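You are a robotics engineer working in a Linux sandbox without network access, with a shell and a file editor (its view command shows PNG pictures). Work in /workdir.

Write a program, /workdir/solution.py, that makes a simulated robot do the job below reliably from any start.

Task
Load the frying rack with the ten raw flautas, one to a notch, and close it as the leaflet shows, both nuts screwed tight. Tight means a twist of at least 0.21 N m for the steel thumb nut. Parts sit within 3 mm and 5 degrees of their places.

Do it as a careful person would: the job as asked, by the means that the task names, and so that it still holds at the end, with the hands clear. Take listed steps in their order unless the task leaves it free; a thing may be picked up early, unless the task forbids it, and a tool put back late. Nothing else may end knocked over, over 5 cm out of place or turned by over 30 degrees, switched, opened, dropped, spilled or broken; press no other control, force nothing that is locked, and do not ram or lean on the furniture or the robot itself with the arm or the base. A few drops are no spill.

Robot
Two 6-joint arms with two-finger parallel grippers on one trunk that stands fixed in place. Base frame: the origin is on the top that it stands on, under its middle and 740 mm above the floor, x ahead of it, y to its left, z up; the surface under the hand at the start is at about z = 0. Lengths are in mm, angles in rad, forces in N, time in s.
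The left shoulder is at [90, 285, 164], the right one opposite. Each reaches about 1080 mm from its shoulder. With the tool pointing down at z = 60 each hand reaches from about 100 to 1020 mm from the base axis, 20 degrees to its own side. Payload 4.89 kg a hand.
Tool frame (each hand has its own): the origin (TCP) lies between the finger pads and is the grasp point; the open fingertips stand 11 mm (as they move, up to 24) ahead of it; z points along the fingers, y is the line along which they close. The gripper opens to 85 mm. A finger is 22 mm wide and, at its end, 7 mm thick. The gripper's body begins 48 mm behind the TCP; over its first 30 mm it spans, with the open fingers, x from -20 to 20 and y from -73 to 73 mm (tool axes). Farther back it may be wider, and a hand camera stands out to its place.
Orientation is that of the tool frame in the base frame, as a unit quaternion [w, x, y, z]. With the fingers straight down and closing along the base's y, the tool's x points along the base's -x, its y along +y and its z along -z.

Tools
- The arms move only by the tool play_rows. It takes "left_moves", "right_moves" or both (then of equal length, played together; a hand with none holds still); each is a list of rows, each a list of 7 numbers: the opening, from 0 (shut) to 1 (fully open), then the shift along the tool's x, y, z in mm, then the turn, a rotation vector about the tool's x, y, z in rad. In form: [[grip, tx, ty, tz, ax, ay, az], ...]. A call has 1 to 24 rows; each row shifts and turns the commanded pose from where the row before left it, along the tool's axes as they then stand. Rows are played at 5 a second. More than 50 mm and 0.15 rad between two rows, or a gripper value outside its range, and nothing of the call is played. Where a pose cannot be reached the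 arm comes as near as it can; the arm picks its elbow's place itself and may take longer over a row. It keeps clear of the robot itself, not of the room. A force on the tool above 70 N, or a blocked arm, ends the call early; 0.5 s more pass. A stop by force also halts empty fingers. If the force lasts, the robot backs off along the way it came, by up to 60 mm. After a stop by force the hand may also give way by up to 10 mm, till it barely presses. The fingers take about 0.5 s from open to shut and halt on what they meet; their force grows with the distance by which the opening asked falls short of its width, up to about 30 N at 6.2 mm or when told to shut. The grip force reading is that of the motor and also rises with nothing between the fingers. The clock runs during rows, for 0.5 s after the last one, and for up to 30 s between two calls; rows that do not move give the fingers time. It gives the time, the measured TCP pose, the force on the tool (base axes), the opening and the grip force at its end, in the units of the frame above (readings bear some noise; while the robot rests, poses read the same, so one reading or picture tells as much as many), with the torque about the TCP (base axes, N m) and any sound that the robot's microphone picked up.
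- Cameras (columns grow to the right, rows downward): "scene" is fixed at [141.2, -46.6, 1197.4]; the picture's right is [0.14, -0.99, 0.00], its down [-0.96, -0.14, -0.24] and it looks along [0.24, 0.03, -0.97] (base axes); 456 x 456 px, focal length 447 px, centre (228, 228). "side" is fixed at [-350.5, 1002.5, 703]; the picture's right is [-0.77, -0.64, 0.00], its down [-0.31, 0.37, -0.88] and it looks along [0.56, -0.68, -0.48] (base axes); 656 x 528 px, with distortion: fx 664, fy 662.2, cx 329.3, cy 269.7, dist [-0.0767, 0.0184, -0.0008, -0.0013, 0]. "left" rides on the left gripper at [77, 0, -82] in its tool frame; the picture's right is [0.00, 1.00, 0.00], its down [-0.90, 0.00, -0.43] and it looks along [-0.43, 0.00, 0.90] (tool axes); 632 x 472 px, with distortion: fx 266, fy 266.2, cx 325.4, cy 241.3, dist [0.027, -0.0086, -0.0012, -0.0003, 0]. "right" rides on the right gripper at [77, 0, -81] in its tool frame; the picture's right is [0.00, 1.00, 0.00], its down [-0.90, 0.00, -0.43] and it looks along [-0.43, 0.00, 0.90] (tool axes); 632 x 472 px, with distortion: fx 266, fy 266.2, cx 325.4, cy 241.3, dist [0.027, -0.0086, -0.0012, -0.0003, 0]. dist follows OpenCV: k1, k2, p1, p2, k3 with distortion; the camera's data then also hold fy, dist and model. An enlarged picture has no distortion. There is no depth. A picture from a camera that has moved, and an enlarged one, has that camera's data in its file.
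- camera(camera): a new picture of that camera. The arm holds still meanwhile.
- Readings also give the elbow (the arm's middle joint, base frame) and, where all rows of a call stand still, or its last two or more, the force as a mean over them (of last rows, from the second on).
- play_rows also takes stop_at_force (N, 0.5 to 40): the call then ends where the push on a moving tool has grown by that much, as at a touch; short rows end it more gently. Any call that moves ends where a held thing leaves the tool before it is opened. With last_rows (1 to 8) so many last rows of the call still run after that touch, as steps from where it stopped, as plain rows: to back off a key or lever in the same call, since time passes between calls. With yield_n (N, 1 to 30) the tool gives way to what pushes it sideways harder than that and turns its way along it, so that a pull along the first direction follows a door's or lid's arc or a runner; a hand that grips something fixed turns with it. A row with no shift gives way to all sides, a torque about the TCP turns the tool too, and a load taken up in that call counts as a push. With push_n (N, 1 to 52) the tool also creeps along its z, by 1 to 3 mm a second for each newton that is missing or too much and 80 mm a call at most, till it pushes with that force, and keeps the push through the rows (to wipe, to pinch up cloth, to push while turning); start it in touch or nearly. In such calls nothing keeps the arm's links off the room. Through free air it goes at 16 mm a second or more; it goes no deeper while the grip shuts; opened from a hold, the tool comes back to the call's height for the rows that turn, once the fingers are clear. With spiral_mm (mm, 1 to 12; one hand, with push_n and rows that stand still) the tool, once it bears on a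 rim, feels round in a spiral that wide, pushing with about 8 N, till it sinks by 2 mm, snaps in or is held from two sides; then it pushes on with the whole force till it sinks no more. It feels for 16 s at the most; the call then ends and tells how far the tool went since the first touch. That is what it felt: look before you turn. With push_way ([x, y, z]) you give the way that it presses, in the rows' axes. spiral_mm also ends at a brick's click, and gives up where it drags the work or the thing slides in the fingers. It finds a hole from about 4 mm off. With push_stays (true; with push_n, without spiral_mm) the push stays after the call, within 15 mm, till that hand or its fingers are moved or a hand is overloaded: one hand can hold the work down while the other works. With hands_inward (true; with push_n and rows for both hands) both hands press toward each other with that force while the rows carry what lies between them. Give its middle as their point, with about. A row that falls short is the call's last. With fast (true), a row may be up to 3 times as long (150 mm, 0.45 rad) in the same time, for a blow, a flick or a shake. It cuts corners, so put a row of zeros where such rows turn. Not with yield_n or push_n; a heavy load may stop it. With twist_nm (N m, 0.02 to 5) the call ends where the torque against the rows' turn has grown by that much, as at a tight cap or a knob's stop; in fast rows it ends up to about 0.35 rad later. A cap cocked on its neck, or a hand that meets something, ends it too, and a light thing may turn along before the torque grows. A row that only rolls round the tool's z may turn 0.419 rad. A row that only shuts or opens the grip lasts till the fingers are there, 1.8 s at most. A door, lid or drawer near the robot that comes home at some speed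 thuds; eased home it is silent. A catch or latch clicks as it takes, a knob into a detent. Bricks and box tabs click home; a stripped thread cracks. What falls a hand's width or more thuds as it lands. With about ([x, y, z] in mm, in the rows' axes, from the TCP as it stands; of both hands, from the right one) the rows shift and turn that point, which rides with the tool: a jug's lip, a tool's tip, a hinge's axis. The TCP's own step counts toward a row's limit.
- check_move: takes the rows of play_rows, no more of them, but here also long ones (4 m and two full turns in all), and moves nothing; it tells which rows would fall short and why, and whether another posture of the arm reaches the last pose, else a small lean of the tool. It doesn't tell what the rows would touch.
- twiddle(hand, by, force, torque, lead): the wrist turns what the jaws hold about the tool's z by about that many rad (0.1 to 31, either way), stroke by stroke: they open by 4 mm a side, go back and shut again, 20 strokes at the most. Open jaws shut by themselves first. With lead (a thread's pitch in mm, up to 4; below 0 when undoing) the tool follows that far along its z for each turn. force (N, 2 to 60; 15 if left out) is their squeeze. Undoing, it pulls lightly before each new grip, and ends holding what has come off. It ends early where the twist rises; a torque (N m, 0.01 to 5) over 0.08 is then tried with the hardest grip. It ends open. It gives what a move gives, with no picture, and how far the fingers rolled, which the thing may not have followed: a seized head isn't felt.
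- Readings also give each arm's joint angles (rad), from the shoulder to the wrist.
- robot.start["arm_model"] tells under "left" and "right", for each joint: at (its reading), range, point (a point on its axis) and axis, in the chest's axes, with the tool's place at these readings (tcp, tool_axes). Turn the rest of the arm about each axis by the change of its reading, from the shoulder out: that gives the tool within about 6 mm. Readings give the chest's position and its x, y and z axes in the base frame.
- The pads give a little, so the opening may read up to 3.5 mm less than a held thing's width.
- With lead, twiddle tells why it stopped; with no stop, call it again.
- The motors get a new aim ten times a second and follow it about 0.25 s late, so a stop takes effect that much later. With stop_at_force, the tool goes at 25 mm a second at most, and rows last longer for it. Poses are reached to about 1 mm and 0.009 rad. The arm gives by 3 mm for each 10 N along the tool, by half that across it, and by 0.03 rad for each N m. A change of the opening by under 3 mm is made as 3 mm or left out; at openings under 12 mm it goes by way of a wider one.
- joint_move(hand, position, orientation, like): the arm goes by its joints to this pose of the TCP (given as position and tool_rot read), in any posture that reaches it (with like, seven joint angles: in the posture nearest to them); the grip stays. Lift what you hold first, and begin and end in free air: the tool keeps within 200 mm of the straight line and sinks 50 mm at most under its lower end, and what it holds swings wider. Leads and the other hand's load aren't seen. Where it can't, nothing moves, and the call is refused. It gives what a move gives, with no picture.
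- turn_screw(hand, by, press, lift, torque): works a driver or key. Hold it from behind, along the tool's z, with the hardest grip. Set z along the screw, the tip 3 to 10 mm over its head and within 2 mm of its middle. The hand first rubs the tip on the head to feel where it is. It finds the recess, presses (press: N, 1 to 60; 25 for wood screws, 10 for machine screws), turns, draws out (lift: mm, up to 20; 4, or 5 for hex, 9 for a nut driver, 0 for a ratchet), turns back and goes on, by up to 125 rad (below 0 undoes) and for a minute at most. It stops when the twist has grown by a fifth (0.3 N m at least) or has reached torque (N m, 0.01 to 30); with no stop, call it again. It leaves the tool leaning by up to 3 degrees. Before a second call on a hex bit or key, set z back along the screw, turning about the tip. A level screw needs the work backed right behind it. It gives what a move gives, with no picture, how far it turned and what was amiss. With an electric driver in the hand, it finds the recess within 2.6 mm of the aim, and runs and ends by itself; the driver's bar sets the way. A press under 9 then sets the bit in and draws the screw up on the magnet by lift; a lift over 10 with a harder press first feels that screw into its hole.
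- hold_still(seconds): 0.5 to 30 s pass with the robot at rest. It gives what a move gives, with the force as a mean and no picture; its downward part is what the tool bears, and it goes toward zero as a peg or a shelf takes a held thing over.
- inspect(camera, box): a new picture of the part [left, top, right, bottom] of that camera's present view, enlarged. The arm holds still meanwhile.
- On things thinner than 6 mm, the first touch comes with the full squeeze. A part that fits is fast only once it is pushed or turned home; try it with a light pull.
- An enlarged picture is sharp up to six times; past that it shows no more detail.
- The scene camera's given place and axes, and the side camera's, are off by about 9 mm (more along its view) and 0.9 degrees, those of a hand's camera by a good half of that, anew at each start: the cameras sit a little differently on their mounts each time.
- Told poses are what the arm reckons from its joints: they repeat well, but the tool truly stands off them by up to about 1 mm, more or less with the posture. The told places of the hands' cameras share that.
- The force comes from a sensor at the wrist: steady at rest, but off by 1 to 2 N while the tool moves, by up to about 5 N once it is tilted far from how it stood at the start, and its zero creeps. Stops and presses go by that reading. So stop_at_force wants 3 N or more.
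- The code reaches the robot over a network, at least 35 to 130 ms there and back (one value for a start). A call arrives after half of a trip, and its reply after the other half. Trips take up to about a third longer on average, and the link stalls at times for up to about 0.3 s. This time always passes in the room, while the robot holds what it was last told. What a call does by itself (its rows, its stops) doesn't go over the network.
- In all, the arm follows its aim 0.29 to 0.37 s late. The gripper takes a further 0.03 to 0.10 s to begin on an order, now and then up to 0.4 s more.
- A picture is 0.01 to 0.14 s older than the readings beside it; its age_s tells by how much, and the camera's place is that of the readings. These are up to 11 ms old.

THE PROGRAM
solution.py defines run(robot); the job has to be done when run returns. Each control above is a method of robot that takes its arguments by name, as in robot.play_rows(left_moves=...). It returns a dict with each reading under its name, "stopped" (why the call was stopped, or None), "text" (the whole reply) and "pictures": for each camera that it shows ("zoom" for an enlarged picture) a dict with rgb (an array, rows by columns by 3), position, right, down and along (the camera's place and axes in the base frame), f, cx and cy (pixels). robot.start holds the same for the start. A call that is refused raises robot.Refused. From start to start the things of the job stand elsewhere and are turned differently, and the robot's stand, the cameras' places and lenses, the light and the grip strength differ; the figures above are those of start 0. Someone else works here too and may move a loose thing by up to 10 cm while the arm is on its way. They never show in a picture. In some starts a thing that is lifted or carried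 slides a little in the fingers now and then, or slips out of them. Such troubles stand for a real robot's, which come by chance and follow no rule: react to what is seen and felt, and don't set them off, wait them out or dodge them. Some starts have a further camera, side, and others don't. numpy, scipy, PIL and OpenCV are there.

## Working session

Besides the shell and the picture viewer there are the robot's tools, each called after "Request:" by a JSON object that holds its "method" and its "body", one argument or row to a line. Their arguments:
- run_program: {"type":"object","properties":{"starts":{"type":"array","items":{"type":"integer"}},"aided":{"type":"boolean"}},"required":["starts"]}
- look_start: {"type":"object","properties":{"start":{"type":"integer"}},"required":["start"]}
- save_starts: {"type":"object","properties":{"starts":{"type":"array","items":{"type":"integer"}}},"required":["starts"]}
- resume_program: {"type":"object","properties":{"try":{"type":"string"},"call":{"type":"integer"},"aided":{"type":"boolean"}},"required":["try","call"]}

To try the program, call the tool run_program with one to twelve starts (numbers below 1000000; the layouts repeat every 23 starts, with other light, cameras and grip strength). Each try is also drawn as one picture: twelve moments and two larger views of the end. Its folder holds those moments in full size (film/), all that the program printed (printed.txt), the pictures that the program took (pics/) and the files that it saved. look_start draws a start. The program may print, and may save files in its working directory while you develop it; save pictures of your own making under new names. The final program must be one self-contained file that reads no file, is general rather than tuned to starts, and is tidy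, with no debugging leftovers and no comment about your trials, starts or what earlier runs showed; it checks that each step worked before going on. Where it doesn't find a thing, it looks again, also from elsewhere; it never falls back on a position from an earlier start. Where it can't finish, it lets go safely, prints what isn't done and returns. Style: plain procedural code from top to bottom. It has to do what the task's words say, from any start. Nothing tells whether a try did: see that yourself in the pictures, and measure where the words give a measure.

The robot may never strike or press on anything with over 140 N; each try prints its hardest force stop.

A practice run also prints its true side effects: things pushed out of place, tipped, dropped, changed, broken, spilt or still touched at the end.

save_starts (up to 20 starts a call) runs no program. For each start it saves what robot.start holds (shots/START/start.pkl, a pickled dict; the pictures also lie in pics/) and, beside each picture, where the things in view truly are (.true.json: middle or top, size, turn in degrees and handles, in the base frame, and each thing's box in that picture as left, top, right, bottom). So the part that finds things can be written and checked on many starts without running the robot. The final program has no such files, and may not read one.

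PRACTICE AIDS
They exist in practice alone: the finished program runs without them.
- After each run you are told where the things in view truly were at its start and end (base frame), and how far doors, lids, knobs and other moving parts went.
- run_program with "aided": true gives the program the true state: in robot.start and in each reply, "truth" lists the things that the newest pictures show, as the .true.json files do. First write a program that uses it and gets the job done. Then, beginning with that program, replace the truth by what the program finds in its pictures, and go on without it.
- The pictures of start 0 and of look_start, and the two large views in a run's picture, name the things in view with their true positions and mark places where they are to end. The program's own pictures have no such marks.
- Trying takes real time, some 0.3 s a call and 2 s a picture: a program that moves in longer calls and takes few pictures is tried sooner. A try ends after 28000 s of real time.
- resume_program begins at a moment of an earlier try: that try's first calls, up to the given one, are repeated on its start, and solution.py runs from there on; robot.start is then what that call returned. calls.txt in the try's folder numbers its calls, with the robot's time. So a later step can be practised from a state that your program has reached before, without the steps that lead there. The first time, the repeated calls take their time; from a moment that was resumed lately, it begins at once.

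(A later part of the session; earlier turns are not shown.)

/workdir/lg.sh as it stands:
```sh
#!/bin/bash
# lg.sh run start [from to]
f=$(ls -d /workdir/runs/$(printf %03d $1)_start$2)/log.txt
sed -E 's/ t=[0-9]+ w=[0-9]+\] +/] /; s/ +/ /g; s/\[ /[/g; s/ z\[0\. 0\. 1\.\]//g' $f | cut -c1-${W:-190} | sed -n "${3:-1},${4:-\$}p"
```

```bash
cd /workdir; grep -E "twiddle|TRUE|SLOW|Trace|Error" runs/037_start204/log.txt | sed -E "s/ t=[0-9]+ w=[0-9]+\] +/] /; s/'force': 15, //; s/, 'lead': np.float64\(-?1.25\)//; s/ +/ /g; s/'name': 'steel thumb nut', //; s/, 'box'.*//" | cut -c1-330
```

```text
[781] TRUE at first ValueError('min() iterable argument is empty')[{'name': 'rack base', 'centre': [304.0, 136.0, 59.0], 'size': [280.0, 124.0, 117.0], 'yaw': 4.0, 'tilt': 0, 'foot_top_z': [0.0, 117.0]}, {'name': 'raw flauta', 'centre': [224.0, 131.0, 26.0], 'size': [24.0, 23.0, 132.0], 'yaw': -176.0, 'tilt': 90, 'foot_top_z': [
[795] SLOW [(0.018, 0.11, 27.2), (0.044, 0.08, 27.2), (0.071, 0.06, 27.2), (0.099, 0.02, 26.8), (0.119, 0.03, 26.8), (0.151, -0.04, 26.4), (0.169, -0.02, 26.4), (0.195, 0.06, 26.0), (0.215, 0.26, 25.6), (0.235, 0.35, 26.0)]
[798] TRUE after slow twist ValueError('min() iterable argument is empty')[{'name': 'rack base', 'centre': [304.0, 136.0, 59.0], 'size': [280.0, 124.0, 117.0], 'yaw': 4.0, 'tilt': 0, 'foot_top_z': [0.0, 117.0]}, {'name': 'raw flauta', 'centre': [224.0, 131.0, 26.0], 'size': [24.0, 23.0, 132.0], 'yaw': -176.0, 'tilt': 90, 'foot_t
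[802] twiddle {'by': 2, 'torque': 0.21} {'stopped': 'the twist at the wrist rose to the torque asked for', 'fingers rolled': 0.14, 'strokes': 2, 'truth': [{'name': 'rack base', 'centre': [304.0, 136.0, 59.0], 'size': [280.0, 124.0, 117.0], 'yaw': 4.0, 'tilt': 0, 'foot_top_z': [0.0, 117.0]}, {'name': 'raw flauta', 'centre': [224.
[805] TRUE after 2 0.21 ValueError('min() iterable argument is empty')[{'name': 'rack base', 'centre': [304.0, 136.0, 59.0], 'size': [280.0, 124.0, 117.0], 'yaw': 4.0, 'tilt': 0, 'foot_top_z': [0.0, 117.0]}, {'name': 'raw flauta', 'centre': [224.0, 131.0, 26.0], 'size': [24.0, 23.0, 132.0], 'yaw': -176.0, 'tilt': 90, 'foot_top_z
[809] twiddle {'by': 2, 'torque': 0.32} {'stopped': 'the twist at the wrist rose to the torque asked for', 'fingers rolled': 0.157, 'strokes': 2, 'truth': [{'name': 'rack base', 'centre': [304.0, 136.0, 59.0], 'size': [280.0, 124.0, 117.0], 'yaw': 4.0, 'tilt': 0, 'foot_top_z': [0.0, 117.0]}, {'name': 'raw flauta', 'centre': [224
[812] TRUE after 2 0.32 ValueError('min() iterable argument is empty')[{'name': 'rack base', 'centre': [304.0, 136.0, 59.0], 'size': [280.0, 124.0, 117.0], 'yaw': 4.0, 'tilt': 0, 'foot_top_z': [0.0, 117.0]}, {'name': 'raw flauta', 'centre': [224.0, 131.0, 26.0], 'size': [24.0, 23.0, 132.0], 'yaw': -176.0, 'tilt': 90, 'foot_top_z
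[816] twiddle {'by': -1.5, 'torque': 0.6} {'stopped': None, 'fingers rolled': -1.501, 'strokes': 2, 'truth': [{'name': 'rack base', 'centre': [304.0, 136.0, 59.0], 'size': [280.0, 124.0, 117.0], 'yaw': 4.0, 'tilt': 0, 'foot_top_z': [0.0, 117.0]}, {'name': 'raw flauta', 'centre': [224.0, 131.0, 26.0], 'size': [24.0, 23.0, 132.0],
[819] TRUE after -1.5 0.6 ValueError('min() iterable argument is empty')[{'name': 'rack base', 'centre': [304.0, 136.0, 59.0], 'size': [280.0, 124.0, 117.0], 'yaw': 4.0, 'tilt': 0, 'foot_top_z': [0.0, 117.0]}, {'name': 'raw flauta', 'centre': [224.0, 131.0, 26.0], 'size': [24.0, 23.0, 132.0], 'yaw': -176.0, 'tilt': 90, 'foot_top
[823] twiddle {'by': 4, 'torque': 0.08} {'stopped': 'the twist at the wrist rose to the torque asked for', 'fingers rolled': 0.017, 'strokes': 2, 'truth': [{'name': 'rack base', 'centre': [304.0, 136.0, 59.0], 'size': [280.0, 124.0, 117.0], 'yaw': 4.0, 'tilt': 0, 'foot_top_z': [0.0, 117.0]}, {'name': 'raw flauta', 'centre': [224
[826] TRUE after 4 0.08 ValueError('min() iterable argument is empty')[{'name': 'rack base', 'centre': [304.0, 136.0, 59.0], 'size': [280.0, 124.0, 117.0], 'yaw': 4.0, 'tilt': 0, 'foot_top_z': [0.0, 117.0]}, {'name': 'raw flauta', 'centre': [224.0, 131.0, 26.0], 'size': [24.0, 23.0, 132.0], 'yaw': -176.0, 'tilt': 90, 'foot_top_z
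[830] twiddle {'by': 4, 'torque': 0.15} {'stopped': 'the twist at the wrist rose to the torque asked for', 'fingers rolled': 0.157, 'strokes': 2, 'truth': [{'name': 'rack base', 'centre': [304.0, 136.0, 59.0], 'size': [280.0, 124.0, 117.0], 'yaw': 4.0, 'tilt': 0, 'foot_top_z': [0.0, 117.0]}, {'name': 'raw flauta', 'centre': [224
[833] TRUE after 4 0.15 ValueError('min() iterable argument is empty')[{'name': 'rack base', 'centre': [304.0, 136.0, 59.0], 'size': [280.0, 124.0, 117.0], 'yaw': 4.0, 'tilt': 0, 'foot_top_z': [0.0, 117.0]}, {'name': 'raw flauta', 'centre': [224.0, 131.0, 26.0], 'size': [24.0, 23.0, 132.0], 'yaw': -176.0, 'tilt': 90, 'foot_top_z
[837] twiddle {'by': 4, 'torque': 0.21} {'stopped': 'the twist at the wrist rose to the torque asked for', 'fingers rolled': 0.157, 'strokes': 2, 'truth': [{'name': 'rack base', 'centre': [304.0, 136.0, 59.0], 'size': [280.0, 124.0, 117.0], 'yaw': 4.0, 'tilt': 0, 'foot_top_z': [0.0, 117.0]}, {'name': 'raw flauta', 'centre': [224
[840] TRUE after 4 0.21 ValueError('min() iterable argument is empty')[{'name': 'rack base', 'centre': [304.0, 136.0, 59.0], 'size': [280.0, 124.0, 117.0], 'yaw': 4.0, 'tilt': 0, 'foot_top_z': [0.0, 117.0]}, {'name': 'raw flauta', 'centre': [224.0, 131.0, 26.0], 'size': [24.0, 23.0, 132.0], 'yaw': -176.0, 'tilt': 90, 'foot_top_z
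[844] twiddle {'by': 4, 'torque': 0.32} {'stopped': 'the twist at the wrist rose to the torque asked for', 'fingers rolled': 1.326, 'strokes': 4, 'truth': [{'name': 'rack base', 'centre': [304.0, 136.0, 59.0], 'size': [280.0, 124.0, 117.0], 'yaw': 4.0, 'tilt': 0, 'foot_top_z': [0.0, 117.0]}, {'name': 'raw flauta', 'centre': [224
[847] TRUE after 4 0.32 ValueError('min() iterable argument is empty')[{'name': 'rack base', 'centre': [304.0, 136.0, 59.0], 'size': [280.0, 124.0, 117.0], 'yaw': 4.0, 'tilt': 0, 'foot_top_z': [0.0, 117.0]}, {'name': 'raw flauta', 'centre': [224.0, 130.0, 26.0], 'size': [24.0, 23.0, 132.0], 'yaw': -176.0, 'tilt': 90, 'foot_top_z
[851] twiddle {'by': 4, 'torque': 0.32} {'stopped': 'the twist at the wrist rose to the torque asked for', 'fingers rolled': 1.326, 'strokes': 4, 'truth': [{'name': 'rack base', 'centre': [304.0, 135.0, 59.0], 'size': [280.0, 124.0, 117.0], 'yaw': 4.0, 'tilt': 0, 'foot_top_z': [0.0, 117.0]}, {'name': 'raw flauta', 'centre': [224
[854] TRUE after 4 0.32 ValueError('min() iterable argument is empty')[{'name': 'rack base', 'centre': [304.0, 135.0, 59.0], 'size': [280.0, 124.0, 117.0], 'yaw': 4.0, 'tilt': 0, 'foot_top_z': [0.0, 117.0]}, {'name': 'raw flauta', 'centre': [224.0, 130.0, 26.0], 'size': [24.0, 23.0, 132.0], 'yaw': -176.0, 'tilt': 90, 'foot_top_z
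[858] twiddle {'by': 4, 'torque': 0.42} {'stopped': None, 'fingers rolled': 3.997, 'strokes': 4, 'truth': [{'name': 'rack base', 'centre': [304.0, 135.0, 59.0], 'size': [280.0, 124.0, 117.0], 'yaw': 4.0, 'tilt': 0, 'foot_top_z': [0.0, 117.0]}, {'name': 'raw flauta', 'centre': [224.0, 130.0, 26.0], 'size': [24.0, 23.0, 132.0], 'y
[861] TRUE after 4 0.42 ValueError('min() iterable argument is empty')[{'name': 'rack base', 'centre': [304.0, 135.0, 59.0], 'size': [280.0, 124.0, 117.0], 'yaw': 4.0, 'tilt': 0, 'foot_top_z': [0.0, 117.0]}, {'name': 'raw flauta', 'centre': [224.0, 130.0, 26.0], 'size': [24.0, 23.0, 132.0], 'yaw': -176.0, 'tilt': 90, 'foot_top_z
[866] TRUE at first ValueError('min() iterable argument is empty')[{'name': 'rack base', 'centre': [304.0, 135.0, 59.0], 'size': [280.0, 124.0, 117.0], 'yaw': 4.0, 'tilt': 0, 'foot_top_z': [0.0, 117.0]}, {'name': 'raw flauta', 'centre': [224.0, 130.0, 26.0], 'size': [24.0, 23.0, 132.0], 'yaw': -176.0, 'tilt': 90, 'foot_top_z': [
[876] SLOW [(0.018, 0.04, 26.8), (0.048, -0.01, 26.4), (0.079, 0.0, 26.0), (0.093, 0.14, 26.0), (0.115, 0.28, 25.6), (0.139, 0.39, 26.0)]
[879] TRUE after slow twist ValueError('min() iterable argument is empty')[{'name': 'rack base', 'centre': [304.0, 135.0, 59.0], 'size': [280.0, 124.0, 117.0], 'yaw': 4.0, 'tilt': 0, 'foot_top_z': [0.0, 117.0]}, {'name': 'raw flauta', 'centre': [224.0, 130.0, 26.0], 'size': [24.0, 23.0, 132.0], 'yaw': -176.0, 'tilt': 90, 'foot_t
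[883] twiddle {'by': 2, 'torque': 0.21} {'stopped': 'the twist at the wrist rose to the torque asked for', 'fingers rolled': 0.0, 'strokes': 2, 'truth': [{'name': 'rack base', 'centre': [304.0, 135.0, 59.0], 'size': [280.0, 124.0, 117.0], 'yaw': 4.0, 'tilt': 0, 'foot_top_z': [0.0, 117.0]}, {'name': 'raw flauta', 'centre': [224.0
[886] TRUE after 2 0.21 ValueError('min() iterable argument is empty')[{'name': 'rack base', 'centre': [304.0, 135.0, 59.0], 'size': [280.0, 124.0, 117.0], 'yaw': 4.0, 'tilt': 0, 'foot_top_z': [0.0, 117.0]}, {'name': 'raw flauta', 'centre': [224.0, 130.0, 26.0], 'size': [24.0, 23.0, 132.0], 'yaw': -176.0, 'tilt': 90, 'foot_top_z
[890] twiddle {'by': 2, 'torque': 0.32} {'stopped': 'the twist at the wrist rose to the torque asked for', 'fingers rolled': 0.14, 'strokes': 2, 'truth': [{'name': 'rack base', 'centre': [304.0, 135.0, 59.0], 'size': [280.0, 124.0, 117.0], 'yaw': 4.0, 'tilt': 0, 'foot_top_z': [0.0, 117.0]}, {'name': 'raw flauta', 'centre': [224.
[893] TRUE after 2 0.32 ValueError('min() iterable argument is empty')[{'name': 'rack base', 'centre': [304.0, 135.0, 59.0], 'size': [280.0, 124.0, 117.0], 'yaw': 4.0, 'tilt': 0, 'foot_top_z': [0.0, 117.0]}, {'name': 'raw flauta', 'centre': [224.0, 130.0, 26.0], 'size': [24.0, 23.0, 132.0], 'yaw': -176.0, 'tilt': 90, 'foot_top_z
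[897] twiddle {'by': -1.5, 'torque': 0.6} {'stopped': None, 'fingers rolled': -1.501, 'strokes': 2, 'truth': [{'name': 'rack base', 'centre': [304.0, 135.0, 59.0], 'size': [280.0, 124.0, 117.0], 'yaw': 4.0, 'tilt': 0, 'foot_top_z': [0.0, 117.0]}, {'name': 'raw flauta', 'centre': [224.0, 130.0, 26.0], 'size': [24.0, 23.0, 132.0],
[900] TRUE after -1.5 0.6 ValueError('min() iterable argument is empty')[{'name': 'rack base', 'centre': [304.0, 135.0, 59.0], 'size': [280.0, 124.0, 117.0], 'yaw': 4.0, 'tilt': 0, 'foot_top_z': [0.0, 117.0]}, {'name': 'raw flauta', 'centre': [224.0, 130.0, 26.0], 'size': [24.0, 23.0, 132.0], 'yaw': -176.0, 'tilt': 90, 'foot_top
[904] twiddle {'by': 4, 'torque': 0.08} {'stopped': 'the twist at the wrist rose to the torque asked for', 'fingers rolled': 0.017, 'strokes': 2, 'truth': [{'name': 'rack base', 'centre': [304.0, 135.0, 59.0], 'size': [280.0, 124.0, 117.0], 'yaw': 4.0, 'tilt': 0, 'foot_top_z': [0.0, 117.0]}, {'name': 'raw flauta', 'centre': [224
[907] TRUE after 4 0.08 ValueError('min() iterable argument is empty')[{'name': 'rack base', 'centre': [304.0, 135.0, 59.0], 'size': [280.0, 124.0, 117.0], 'yaw': 4.0, 'tilt': 0, 'foot_top_z': [0.0, 117.0]}, {'name': 'raw flauta', 'centre': [224.0, 130.0, 26.0], 'size': [24.0, 23.0, 132.0], 'yaw': -176.0, 'tilt': 90, 'foot_top_z
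[911] twiddle {'by': 4, 'torque': 0.15} {'stopped': 'the twist at the wrist rose to the torque asked for', 'fingers rolled': 0.332, 'strokes': 2, 'truth': [{'name': 'rack base', 'centre': [304.0, 135.0, 59.0], 'size': [280.0, 124.0, 117.0], 'yaw': 4.0, 'tilt': 0, 'foot_top_z': [0.0, 117.0]}, {'name': 'raw flauta', 'centre': [224
[914] TRUE after 4 0.15 ValueError('min() iterable argument is empty')[{'name': 'rack base', 'centre': [304.0, 135.0, 59.0], 'size': [280.0, 124.0, 117.0], 'yaw': 4.0, 'tilt': 0, 'foot_top_z': [0.0, 117.0]}, {'name': 'raw flauta', 'centre': [224.0, 130.0, 26.0], 'size': [24.0, 23.0, 132.0], 'yaw': -176.0, 'tilt': 90, 'foot_top_z
[918] twiddle {'by': 4, 'torque': 0.21} {'stopped': 'the twist at the wrist rose to the torque asked for', 'fingers rolled': 0.593, 'strokes': 2, 'truth': [{'name': 'rack base', 'centre': [304.0, 135.0, 59.0], 'size': [280.0, 124.0, 117.0], 'yaw': 4.0, 'tilt': 0, 'foot_top_z': [0.0, 117.0]}, {'name': 'raw flauta', 'centre': [224
[921] TRUE after 4 0.21 ValueError('min() iterable argument is empty')[{'name': 'rack base', 'centre': [304.0, 135.0, 59.0], 'size': [280.0, 124.0, 117.0], 'yaw': 4.0, 'tilt': 0, 'foot_top_z': [0.0, 117.0]}, {'name': 'raw flauta', 'centre': [224.0, 130.0, 26.0], 'size': [24.0, 23.0, 132.0], 'yaw': -176.0, 'tilt': 90, 'foot_top_z
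[925] twiddle {'by': 4, 'torque': 0.32} {'stopped': 'the twist at the wrist rose to the torque asked for', 'fingers rolled': 2.112, 'strokes': 4, 'truth': [{'name': 'rack base', 'centre': [304.0, 135.0, 59.0], 'size': [280.0, 124.0, 117.0], 'yaw': 4.0, 'tilt': 0, 'foot_top_z': [0.0, 117.0]}, {'name': 'raw flauta', 'centre': [224
[928] TRUE after 4 0.32 ValueError('min() iterable argument is empty')[{'name': 'rack base', 'centre': [304.0, 135.0, 59.0], 'size': [280.0, 124.0, 117.0], 'yaw': 4.0, 'tilt': 0, 'foot_top_z': [0.0, 117.0]}, {'name': 'raw flauta', 'centre': [224.0, 130.0, 26.0], 'size': [24.0, 23.0, 132.0], 'yaw': -176.0, 'tilt': 90, 'foot_top_z
[932] twiddle {'by': 4, 'torque': 0.32} {'stopped': 'the twist at the wrist rose to the torque asked for', 'fingers rolled': 0.14, 'strokes': 2, 'truth': [{'name': 'rack base', 'centre': [304.0, 135.0, 59.0], 'size': [280.0, 124.0, 117.0], 'yaw': 4.0, 'tilt': 0, 'foot_top_z': [0.0, 117.0]}, {'name': 'raw flauta', 'centre': [224.
[935] TRUE after 4 0.32 ValueError('min() iterable argument is empty')[{'name': 'rack base', 'centre': [304.0, 135.0, 59.0], 'size': [280.0, 124.0, 117.0], 'yaw': 4.0, 'tilt': 0, 'foot_top_z': [0.0, 117.0]}, {'name': 'raw flauta', 'centre': [224.0, 130.0, 26.0], 'size': [24.0, 23.0, 132.0], 'yaw': -176.0, 'tilt': 90, 'foot_top_z
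[939] twiddle {'by': 4, 'torque': 0.42} {'stopped': None, 'fingers rolled': 3.997, 'strokes': 4, 'truth': [{'name': 'rack base', 'centre': [304.0, 135.0, 59.0], 'size': [280.0, 124.0, 117.0], 'yaw': 4.0, 'tilt': 0, 'foot_top_z': [0.0, 117.0]}, {'name': 'raw flauta', 'centre': [224.0, 130.0, 26.0], 'size': [24.0, 23.0, 132.0], 'y
[942] TRUE after 4 0.42 ValueError('min() iterable argument is empty')[{'name': 'rack base', 'centre': [304.0, 135.0, 59.0], 'size': [280.0, 124.0, 117.0], 'yaw': 4.0, 'tilt': 0, 'foot_top_z': [0.0, 117.0]}, {'name': 'raw flauta', 'centre': [224.0, 130.0, 26.0], 'size': [24.0, 23.0, 132.0], 'yaw': -176.0, 'tilt': 90, 'foot_top_z
```

```bash
cd /workdir; n=$(grep -n "catches" runs/036_start203/log.txt | head -1 | cut -d: -f1); W=215 ./lg.sh 36 203 $((n-62)) $((n+28)) | grep -v "travel\|sits" | sed -E 's/ M\[[^]]*\]//; s/ kept .*//' ; W=215 ./lg.sh 36 203 | grep -v END | tail -12
```

```text
[556] feel -> False at [276.4 -16.4 150.3] F[1. -0.1 -0.5] w20.4 g37.7 err[0.65 -0.03 0.01]
[557] feel -> False at [276.2 -16.4 132. ] F[0.8 -0.5 -0.4] w20.4 g37.8 err[0.45 -0.03 0.21]
[558] feel -> True at [276.2 -16.2 128.2] F[0.5 -0.8 0.8] w20.4 g38.2 err[0.45 0.17 0.91]
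[559] rub False at [276.4 -16.3 127. ] F[1.1 0.4 -0.2] w20.4 g38.1 [0.65 0.07 0.27]
[560] feel -> False at [276.4 -16.2 127.5] F[0.9 -0.1 -0.4] w20.4 g37.8 err[0.66 0.05 0.21]
[561] feel -> False at [276.6 -16. 124.2] F[1.2 0.2 -0.1] w20.4 g38.0 err[0.86 0.25 0.41]
[562] feel -> True at [276.2 -15.9 98.2] F[1.6 0.1 -1. ] w20.4 g38.2 err[0.46 0.35 3.41]
[563] rub False at [276.5 -16.2 96.3] F[0.7 -0.2 -0.2] w20.4 g37.9 [0.76 0.05 -0.41]
[564] feel -> False at [276.5 -16.2 94.1] F[1.1 -0.2 -0.6] w20.4 g38.3 err[0.82 0. -0.69]
[565] feel -> True at [276.6 -16. 90.3] F[0.9 -0.4 0.4] w20.4 g38.1 err[0.92 0.2 2.51]
[565] slide_down -> height -0.5
[566] set_opening -> 30 None at [276.6 -16. 90.3] F[0.6 0.1 -0.3] w29.5 g0.1
[567] ==== FILL spacer [122. 0. 66.5]
[568] follow_rack -> pic117 base[330.4 80.7 0.8] yaw59. L0.78
[568] ==== FILL spacer [122. 0. 66.5]
[569] set_opening -> 38 None at [276.3 -16.1 191.1] F[0.7 -0.1 -0.1] w37.7 g0.0
[570] choose_grip -> right [spacer[184.6 -109. 10.4] yaw1.1 z[1. 0.02 0. ] L0.78, T[199.4 -108.7 25.6] yaw0.02 lean[-0.02 0.9 ], 22]
[573] refit -> True [pic118] spacer[184.7 -108.9 9.6] yaw0.2 z[1. 0. 0.] L0.77
[574] feel -> False at [235. -108.8 53.7] F[0.5 0.6 -0.8] w37.7 g0.1 err[0.36 -0.09 0.87]
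[575] refit -> True [pic118, pic119] spacer[185. -108.9 10. ] yaw0.3 z[1. 0. 0.] L0.77
[577] feel -> False at [199.7 -109. 25.5] F[0.2 0.4 -0.3] w37.7 g0.0 err[-0. -0.21 0.26]
[578] set_opening -> 0 None at [199.8 -109. 25.5] F[0.4 0.1 -0.3] w20.4 g38.0
[580] choose_seat -> [F[122. 0. 66.5], 2]
[580] put_in F[122. 0. 66.5] 2
[583] follow_rack -> pic120 base[331.2 82.3 0.4] yaw59. L0.89
[583] look_in_hand -> True pic120 [-5.16 0.04 26.01] rot[-712. 0. -702.]
[584] feel -> False at [382.6 167.6 157.4] F[-1.7 1.4 1.8] w20.4 g38.2 err[0.05 -0.33 0.41]
[585] follow_rack -> pic121 base[331.5 82.4 0.5] yaw59. L0.93
[585] look_in_hand -> True pic121 [-5.23 0.07 25.81] rot[-711. 0. -703.]
[587] feel -> False at [383. 168. 145.1] F[-1.8 1.4 2.1] w20.4 g38.0 err[0.04 -0.14 0.13]
[588] feel -> True at [383. 168. 144.7] F[-1.9 1.4 3.1] w20.4 g37.4 err[0.04 -0.14 3.73]
[589] rub False at [383.3 167.7 144.6] F[-1.7 1.8 5.4] w20.4 g38.2 [0.34 -0.44 1.39]
[590] rub False at [382.9 169.1 143.1] F[1. 3.7 2.1] w20.4 g37.7 [-0.06 0.96 -0.11]
[591] feel -> False at [383.7 169.3 141.5] F[-0.2 3.5 3. ] w20.4 g37.8 err[0.38 0.84 0.53]
[592] feel -> True at [383.6 169.1 140.3] F[-1.7 1.2 1.4] w20.4 g37.7 err[0.28 0.64 17.83]
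[593] rub False at [384.1 169.3 138.7] F[0.2 5. 2.1] w20.4 g38.3 [0.78 0.84 -0.29]
[594] feel -> True at [383.9 169.3 138.6] F[-0.2 4.5 1.6] w20.4 g38.3 err[0.31 0.36 16.13]
[595] rub False at [384.4 169.8 136.6] F[-1.3 2.5 2.1] w20.4 g37.9 [0.81 0.86 -0.75]
[596] feel -> True at [384.4 169.9 136.3] F[-2.3 1.4 1.3] w20.4 g38.2 err[0.73 0.78 13.83]
[597] rub False at [383.9 169.9 135. ] F[-1.5 4.1 2.1] w20.4 g37.8 [0.23 0.78 0.19]
[598] feel -> True at [384.9 170. 131.7] F[-1.7 1.2 1.9] w20.4 g37.9 err[1.17 0.51 9.23]
[599] rub False at [384.1 170.3 131.8] F[1.5 6. 5. ] w20.4 g37.6 [0.37 0.81 1.5 ]
[600] rub False at [384.2 170.4 131.4] F[-1.4 5. 3.1] w20.4 g37.9 [0.47 0.91 1.1 ]
[601] feel -> True at [384.1 170.4 131.3] F[-1.2 1.9 3.3] w20.4 g37.6 err[0.3 0.43 8.83]
[602] rub False at [384.4 170.3 131. ] F[0.9 3. 5.3] w20.4 g37.3 [0.6 0.33 1.08]
[603] rub False at [384.4 170.3 130.9] F[0.3 3. 5.5] w20.4 g38.1 [0.6 0.33 0.98]
[604] rub False at [384.2 170.5 130.6] F[-1.1 1. 3. ] w20.4 g37.9 [0.4 0.53 0.68]
[605] feel -> True at [384.2 170.4 130.5] F[-1. 2. 2.9] w20.4 g37.5 err[0.29 0.43 8.03]
[606] rub False at [384.1 170.8 129.8] F[-1.8 4.4 2.5] w20.4 g37.8 [0.19 0.83 0.68]
[607] feel -> True at [384.2 170.8 129.6] F[-1.7 1.7 2.7] w20.4 g37.6 err[0.27 0.42 7.13]
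[608] rub False at [384.8 170.5 128.7] F[0.8 2.7 3.4] w20.4 g37.4 [0.87 0.12 0.48]
[609] feel -> True at [384.8 170.4 128.4] F[-1.6 1.2 2.4] w20.4 g37.9 err[0.53 -0.19 5.93]
[610] rub False at [384.9 170.3 128.3] F[1. 2.7 5.1] w20.4 g38.3 [0.63 -0.29 1.28]
[611] rub False at [384.4 170.6 127.9] F[-1.3 3. 3.3] w20.4 g38.2 [0.13 0.01 0.88]
[612] feel -> True at [384.4 170.6 127.8] F[-2.1 0.5 2.9] w20.4 g37.8 err[0.05 -0.23 5.33]
[613] rub False at [384.2 171. 126.1] F[-2.6 -1.6 1. ] w20.4 g37.8 [-0.15 0.17 -0.25]
[614] feel -> True at [384.3 170.7 126.9] F[-1.8 2.1 2.1] w20.4 g37.7 err[0.02 0.19 4.43]
[615] rub False at [384.4 170.9 125.5] F[-1.2 2.5 2.7] w20.4 g38.0 [0.12 0.39 -0.02]
[616] feel -> True at [384.7 170.7 125.2] F[-1.6 2. 2.5] w20.4 g37.6 err[0.32 0.01 2.73]
[616] slide_down raised Setback the spacer catches on a post
[616] put_in raised Setback the spacer catches on a post
[616] back_off
[618] ==== FILL spacer [122. 0. 66.5]
[619] choose_seat -> [F[122. 0. 66.5], 0]
[619] put_in F[122. 0. 66.5] 0
[623] follow_rack -> pic122 base[331.1 81.1 0.5] yaw59. L0.71
[623] look_in_hand -> True pic122 [-1.99 0.09 19.86] rot[-701. 0. -713.]
[624] feel -> False at [386.7 199.9 155.3] F[1.3 -0.6 1.4] w20.4 g37.4 err[0.7 0.67 0.01]
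[625] follow_rack -> pic123 base[331.2 81.1 0.6] yaw59. L0.67
[625] look_in_hand -> True pic123 [-4.17 0.11 24.02] rot[-711. 0. -703.]
[627] feel -> False at [384.2 204. 145. ] F[2. -0.6 3.3] w20.4 g37.5 err[0.53 0.57 0.5 ]
[628] feel -> True at [384.2 204.1 145. ] F[1.7 -0.3 3.1] w20.4 g38.3 err[0.53 0.67 4.5 ]
[629] rub False at [384.2 203.7 144.9] F[2.4 -1.1 5.2] w20.4 g37.9 [0.53 0.27 1.42]
[630] rub False at [384.7 202.5 143.2] F[1.2 -6.5 4.3] w20.4 g38.1 [1.03 -0.93 -0.28]
[631] rub False at [384.7 202.2 142.7] F[3.7 -5. 0.4] w20.4 g37.6 [1.03 -1.23 -0.78]
[632] feel -> True at [384.9 202.4 141.9] F[1.7 -4.2 2.1] w20.4 g37.6 err[0.94 -0.51 1.4 ]
[633] rub False at [385.4 202.1 141. ] F[1.5 -7.6 3.1] w20.4 g37.9 [1.44 -0.81 0.56]
[634] feel -> False at [385.3 202. 141. ] F[2.1 -3.5 0.8] w20.4 g37.6 err[1.32 -0.08 0.5 ]
[635] feel -> True at [385.1 201.9 139.1] F[1.8 -0.9 1.1] w20.4 g37.3 err[1.12 -0.18 17.1 ]
[636] rub False at [385.2 201.9 136.9] F[1.8 -4. 1.8] w20.4 g38.0 [1.22 -0.18 -0.56]
[637] feel -> True at [385.3 201.7 133.7] F[1.1 -3.9 0.6] w20.4 g37.9 err[1.26 0.01 11.7 ]
[638] rub False at [385. 201.7 132.8] F[3.8 -2.6 1.6] w20.4 g37.5 [0.96 0.01 0.6 ]
[639] feel -> True at [385.5 201.4 130.5] F[1.8 -3.7 -0.4] w20.4 g37.3 err[1.16 -0.06 8.5 ]
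[640] rub False at [385.4 201.3 128.9] F[2. -3.9 0.4] w20.4 g37.9 [1.06 -0.16 -0.1 ]
[641] feel -> True at [385.7 201.3 126.3] F[2. -3.6 0.7] w20.4 g37.8 err[1.27 0.23 4.3 ]
[642] rub False at [384.4 200.8 125.2] F[2.6 -3.4 2.3] w20.4 g38.1 [-0.03 -0.27 0.4 ]
[643] feel -> True at [385. 200.7 124.3] F[1.8 -0.8 1.6] w20.4 g37.8 err[0.42 -0.05 2.3 ]
[693] slide_down raised Setback the spacer catches on a post
[693] put_in raised Setback the spacer catches on a post
[693] back_off
[695] ==== FILL spacer [122. 0. 66.5]
[695] set_down
[696] look_in_hand -> True pic127 [1.27 0.13 19.42] rot[-714. 0. -701.] kept 0.56 slid 0.80 [1.27 0.13 19.42]
[696] set_down raised GiveUp there is no free spot for the spacer
[696] back_off
[696] set_down
[697] look_in_hand -> True pic128 [1.3 0.1 19.41] rot[-714. 0. -700.] kept 0.83 slid 0.83 [1.36 0.1 19.36]
[697] set_down raised GiveUp there is no free spot for the spacer
[701] travel -> T[430. -480. 330.] yaw0.00 lean[0. -0.]
```

```bash
cd /workdir && ls && wc -l src/*.py && cat src/a_geo.py src/b_shapes.py
```

```text
bird.py
br.sh
build.py
cal1.py
dev.py
ed.py
hooks.py
lg.sh
meas.py
mont.py
ortho.py
pics
res.py
resm.py
runs
shots
show.py
solution.py
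src
src_old1
src_old2
src_old3
src_old4
src_old5
src_old6
src_old7
start0
stress.py
surv.py
truth.py
v
xlib.py
   96 src/a_geo.py
  153 src/b_shapes.py
  263 src/c_arms.py
  275 src/d_vision.py
  368 src/e_find.py
  620 src/f_job.py
 1775 total
"""Loads the frying rack with ten flautas and closes it in the leaflet's order.

Lengths are in mm and angles in rad. A frame is a 4 x 4 matrix, in the base frame unless its name says otherwise.
"""
import functools
import itertools

import cv2
import numpy as np
from scipy import ndimage
from scipy.optimize import least_squares
from scipy.spatial import cKDTree
from scipy.spatial.transform import Rotation

S = {}  # all that is known about the robot and the things on the table


class GiveUp(Exception):
    """The job can't go on; the message tells why."""


class Setback(Exception):
    """A step went wrong in a way that a new attempt may mend."""


# ---------------------------------------------------------------- frames

def shift(x=0.0, y=0.0, z=0.0):
    T = np.eye(4)
    T[:3, 3] = x, y, z
    return T


def turn(x=0.0, y=0.0, z=0.0):
    T = np.eye(4)
    T[:3, :3] = Rotation.from_rotvec([x, y, z]).as_matrix()
    return T


def inverse(T):
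    return np.linalg.inv(T)


def apply(T, points):
    return np.asarray(points, float) @ T[:3, :3].T + T[:3, 3]


def rotvec(T):
    return Rotation.from_matrix(T[:3, :3]).as_rotvec()


def heading(T):
    return np.arctan2(T[1, 0], T[0, 0])


def roll_of(T):
    """How far a frame is turned about its x, from having its z up."""
    return np.arctan2(T[2, 1], T[2, 2])


def wrap(angle, period=2 * np.pi):
    return (angle + period / 2) % period - period / 2


def norm(v):
    return np.linalg.norm(v, axis=-1)


def unit(v):
    return v / np.maximum(norm(v), 1e-9)[..., None]


def place_of(thing):
    """Where a part is, or the camera that took a picture."""
    return thing["frame"][:3, 3]


def flat(x, y, z, yaw=0.0):
    return shift(x, y, z) @ turn(z=yaw)


DOWN = turn(y=np.pi)


def pointing(position, yaw, pitch=0.0):
    """A tool frame with the fingers down. At yaw 0 the camera is on the robot's side; pitch raises the camera."""
    return flat(*position, yaw) @ DOWN @ turn(y=pitch)


def lean_and_yaw(T):
    """Splits a tool's orientation into a yaw and the lean (a rotation vector) that follows it."""
    axis = np.cross([0, 0, -1.0], T[:3, 2])
    lean = unit(axis) * np.arctan2(norm(axis), -T[2, 2])
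    return lean, heading(turn(*-lean) @ T @ DOWN)


# ---------------------------------------------------------------- shapes
# A shape is a list of solids. A part is a dict with its kind (the name of its shape) and its frame.

def box(x0, x1, y0, y1, z0, z1, seen=True):
    """A block; seen tells whether its edges are looked for in pictures."""
    low, high = np.array([x0, y0, z0], float), np.array([x1, y1, z1], float)
    return dict(frame=shift(*(low + high) / 2), half=abs(high - low) / 2, round=False, seen=seen, holes=[])


def rod(frame, radius, z0, z1, bore=0.0, seen=True):
    """A round bar along the z of a frame, with the radius of its bore."""
    return dict(frame=frame @ shift(z=(z0 + z1) / 2), half=np.array([radius, radius, abs(z1 - z0) / 2]),
                round=True, seen=seen, holes=[(0, 0, bore)] if bore else [])


def drilled(solid, holes):
    x0, y0 = solid["frame"][:2, 3]
    return dict(solid, holes=[(x - x0, y - y0, radius) for x, y, radius in holes])


def teeth(z0, z1, seen):
    """The teeth between the notches: blocks with narrower tops, of which only the upper faces are looked for."""
    spans = [(x - 7.5, x + 7.5, 3) for x in (-60.75, -20.25, 20.25, 60.75)] + [(-106, -93.75, 2), (93.75, 106, 2)]
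    blocks = [box(x0, x1, y - 3, y + 3, z0, z1 - 4.5, seen=False) for x0, x1, _ in spans for y in (-RAIL, RAIL)]
    return blocks + [dict(box(x0 + cut, x1 - cut, y - 3, y + 3, z1 - 4.5, z1, seen and cut == 3), sides=False)
                     for x0, x1, cut in spans for y in (-RAIL, RAIL)]


def plate_frame():
    ends = [drilled(box(s * 108, s * 136, -45, 45, 0, 8), [(s * POST, 0, 5)]) for s in (-1, 1)]
    return ends + [box(-110, 110, y - w, y + w, 0, 8) for y, w in ((-RAIL, 3), (0, 7), (RAIL, 3))]


POST, POST_TOP, RAIL, ROD_PITCH, BAR = 122.0, 117.0, 42.0, 20.7, 75.7
NOTCHES = (-81.0, -40.5, 0.0, 40.5, 81.0)
DOTS = np.array([(11.5 * i, 14.0 * j, 8.0) for i in range(-8, 9) for j in range(-2, 3)])
ALONG_X, ALONG_Y = turn(y=np.pi / 2), turn(x=np.pi / 2)
SHAPES = {
    "base": [drilled(box(-138, 138, -60, 60, 0, 8), [(x, y, 2.25) for x, y, _ in DOTS])]
    + [box(-101, 101, y - 3, y + 3, 8, 13, seen=False) for y in (-RAIL, RAIL)] + teeth(13, 27, False)
    + [rod(shift(x), 11, 8, 13.5) for x in (-POST, POST)]
    + [dict(rod(shift(x), 3.9, 13.5, POST_TOP - 2), ends=False) for x in (-POST, POST)]
    + [dict(rod(shift(x), 3.05, POST_TOP - 0.5, POST_TOP), sides=False) for x in (-POST, POST)],
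    "tier": plate_frame() + teeth(8, 21, True),
    "grid": plate_frame() + [rod(shift(ROD_PITCH * i, 0, 4) @ ALONG_Y, 1.5, -40, 40) for i in range(-4, 5)],
    "handle": [dict(drilled(box(-136, 136, -12.8, 12.8, 0, 5), [(-POST, 0, 5), (POST, 0, 5)]), polished=True),
               dict(rod(shift(z=BAR) @ ALONG_X, 8.9, -38, 38), ends=False),
               dict(rod(shift(z=BAR) @ ALONG_X, 6.7, -40, 40), sides=False),
               rod(shift(z=BAR) @ ALONG_X, 3, -55, 55, seen=False)]
    + [dict(rod(shift(x), 1.8, 5, 60), ends=False) for x in (-55.3, 55.3)]
    + [rod(shift(x), 3, 60, BAR, seen=False) for x in (-55.3, 55.3)],
    "tray": [box(-143.5, 143.5, -148.5, 148.5, 0, 8)]
    + [dict(box(-105, 105, y - 4, y + 4, 8, 20), sides=False) for y in (-84.5, 84.5)],
    "board": [box(-143.5, 143.5, -124, 124, 0, 8)],
    "spacer": [rod(np.eye(4), 11, -15, 15, bore=4.5)],
    "nut": [rod(np.eye(4), 13.75, -6, 6, bore=4.3), rod(np.eye(4), 9, -14, -6, bore=4.3)],
    "flauta": [rod(ALONG_X, 12, -66, 66)],
}


def solids_of(parts):
    return [dict(solid, frame=part["frame"] @ solid["frame"])
            for part in parts for solid in part.get("shape", SHAPES[part["kind"]])]


def solids_but(*left_out):
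    return solids_of(part for part in S["parts"] if not any(part is other for other in left_out))


def within(solid, points):
    """Points in the solid's own frame."""
    return (points - solid["frame"][:3, 3]) @ solid["frame"][:3, :3]


def distance(solid, points):
    """How far the points lie outside a solid; below 0 inside it."""
    p = abs(within(solid, points))
    if solid["round"]:
        d = np.stack([np.hypot(p[..., 0], p[..., 1]), p[..., 2]], -1) - solid["half"][1:]
    else:
        d = p - solid["half"]
    return norm(np.maximum(d, 0)) + np.minimum(d.max(-1), 0)


def hidden(points, eye, solids, margin=-0.3):
    """Which points can't be seen from the eye; the solids count as grown by the margin."""
    out = np.zeros(len(points), bool)
    for solid in solids:
        start, half = within(solid, eye), solid["half"] + margin
        way = within(solid, points) - start + 1e-9
        a, b = (-half - start) / way, (half - start) / way
        enter, leave = np.minimum(a, b).max(1), np.maximum(a, b).min(1)
        if solid["round"]:
            square = (way[:, :2] ** 2).sum(1)
            nearest = -way[:, :2] @ start[:2] / square
            depth = np.sqrt(np.maximum(nearest ** 2 + (half[0] ** 2 - start[:2] @ start[:2]) / square, 0))
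            enter, leave = np.maximum(enter, nearest - depth), np.minimum(leave, nearest + depth)
        out |= (enter < leave) & (enter < 1) & (leave > 0)
    return out


def line(a, b, step):
    n = max(int(norm(b - a) / step), 3)
    return a + (np.arange(n)[:, None] + 0.5) / n * (b - a), np.tile(unit(b - a), (n, 1))


def circle(centre, radius, step):
    n = max(int(2 * np.pi * radius / step), 6)
    angle = np.arange(n) * 2 * np.pi / n
    cos, sin, zero = np.cos(angle), np.sin(angle), np.zeros(n)
    return centre + radius * np.stack([cos, sin, zero], 1), np.stack([-sin, cos, zero], 1)


def solid_edges(solid, eye, step):
    """The edges of one solid that face the eye, as pairs of points and their directions, in the solid's frame.
    A polished face that is seen at a glancing angle mirrors what it stands on, and doesn't show."""
    eye, half, edges = within(solid, eye), solid["half"], []
    before = half + 0.45 * norm(eye) * solid.get("polished", False)
    for side in (-1, 1):
        face_shows = side * eye[2] > before[2]
        if face_shows:
            edges += [circle([x, y, side * half[2]], r, step / 2) for x, y, r in solid["holes"]]
        if solid["round"]:
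            points, ways = circle([0, 0, side * half[2]], half[0], step * 0.7)
            shows = face_shows | (points[:, :2] @ eye[:2] > half[0] ** 2) & solid.get("sides", True)
            if solid.get("ends", True):
                edges.append((points[shows], ways[shows]))
            if solid.get("sides", True) and norm(eye[:2]) > half[0] + 0.12 * abs(eye[2]):
                angle = np.arctan2(eye[1], eye[0]) + side * np.arccos(half[0] / norm(eye[:2]))
                middle = half[0] * np.array([np.cos(angle), np.sin(angle), 0])
                edges.append(line(middle - [0, 0, half[2]], middle + [0, 0, half[2]], step))
    if not solid["round"]:
        for axis, signs in itertools.product(range(3), itertools.product((-1, 1), repeat=2)):
            corner = np.insert(signs, axis, 0)
            if (corner * eye > before).any() and half[axis] > 5 if solid.get("sides", True) else corner[2] > 0:
                reach = np.eye(3)[axis] * half
                edges.append(line(corner * half - reach, corner * half + reach, step))
    return edges


def outline(part, eye, step, others=()):
    """Points on the edges of a part that show from the eye, and the edges' directions there."""
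    solids, points, ways = solids_of([part]), [], []
    for solid in solids:
        if solid["seen"]:
            p, w = map(np.concatenate, zip(*solid_edges(solid, eye, step), np.zeros((2, 0, 3))))
            p = apply(solid["frame"], p)
            free = np.all([distance(other, p) > 0.3 for other in solids if other is not solid] + [p[:, 2] > -99], 0)
            points.append(p[free])
            ways.append(w[free] @ solid["frame"][:3, :3].T)
    points, ways = np.concatenate(points), np.concatenate(ways)
    shows = ~hidden(points, eye, solids + list(others))
    return points[shows], ways[shows]
```

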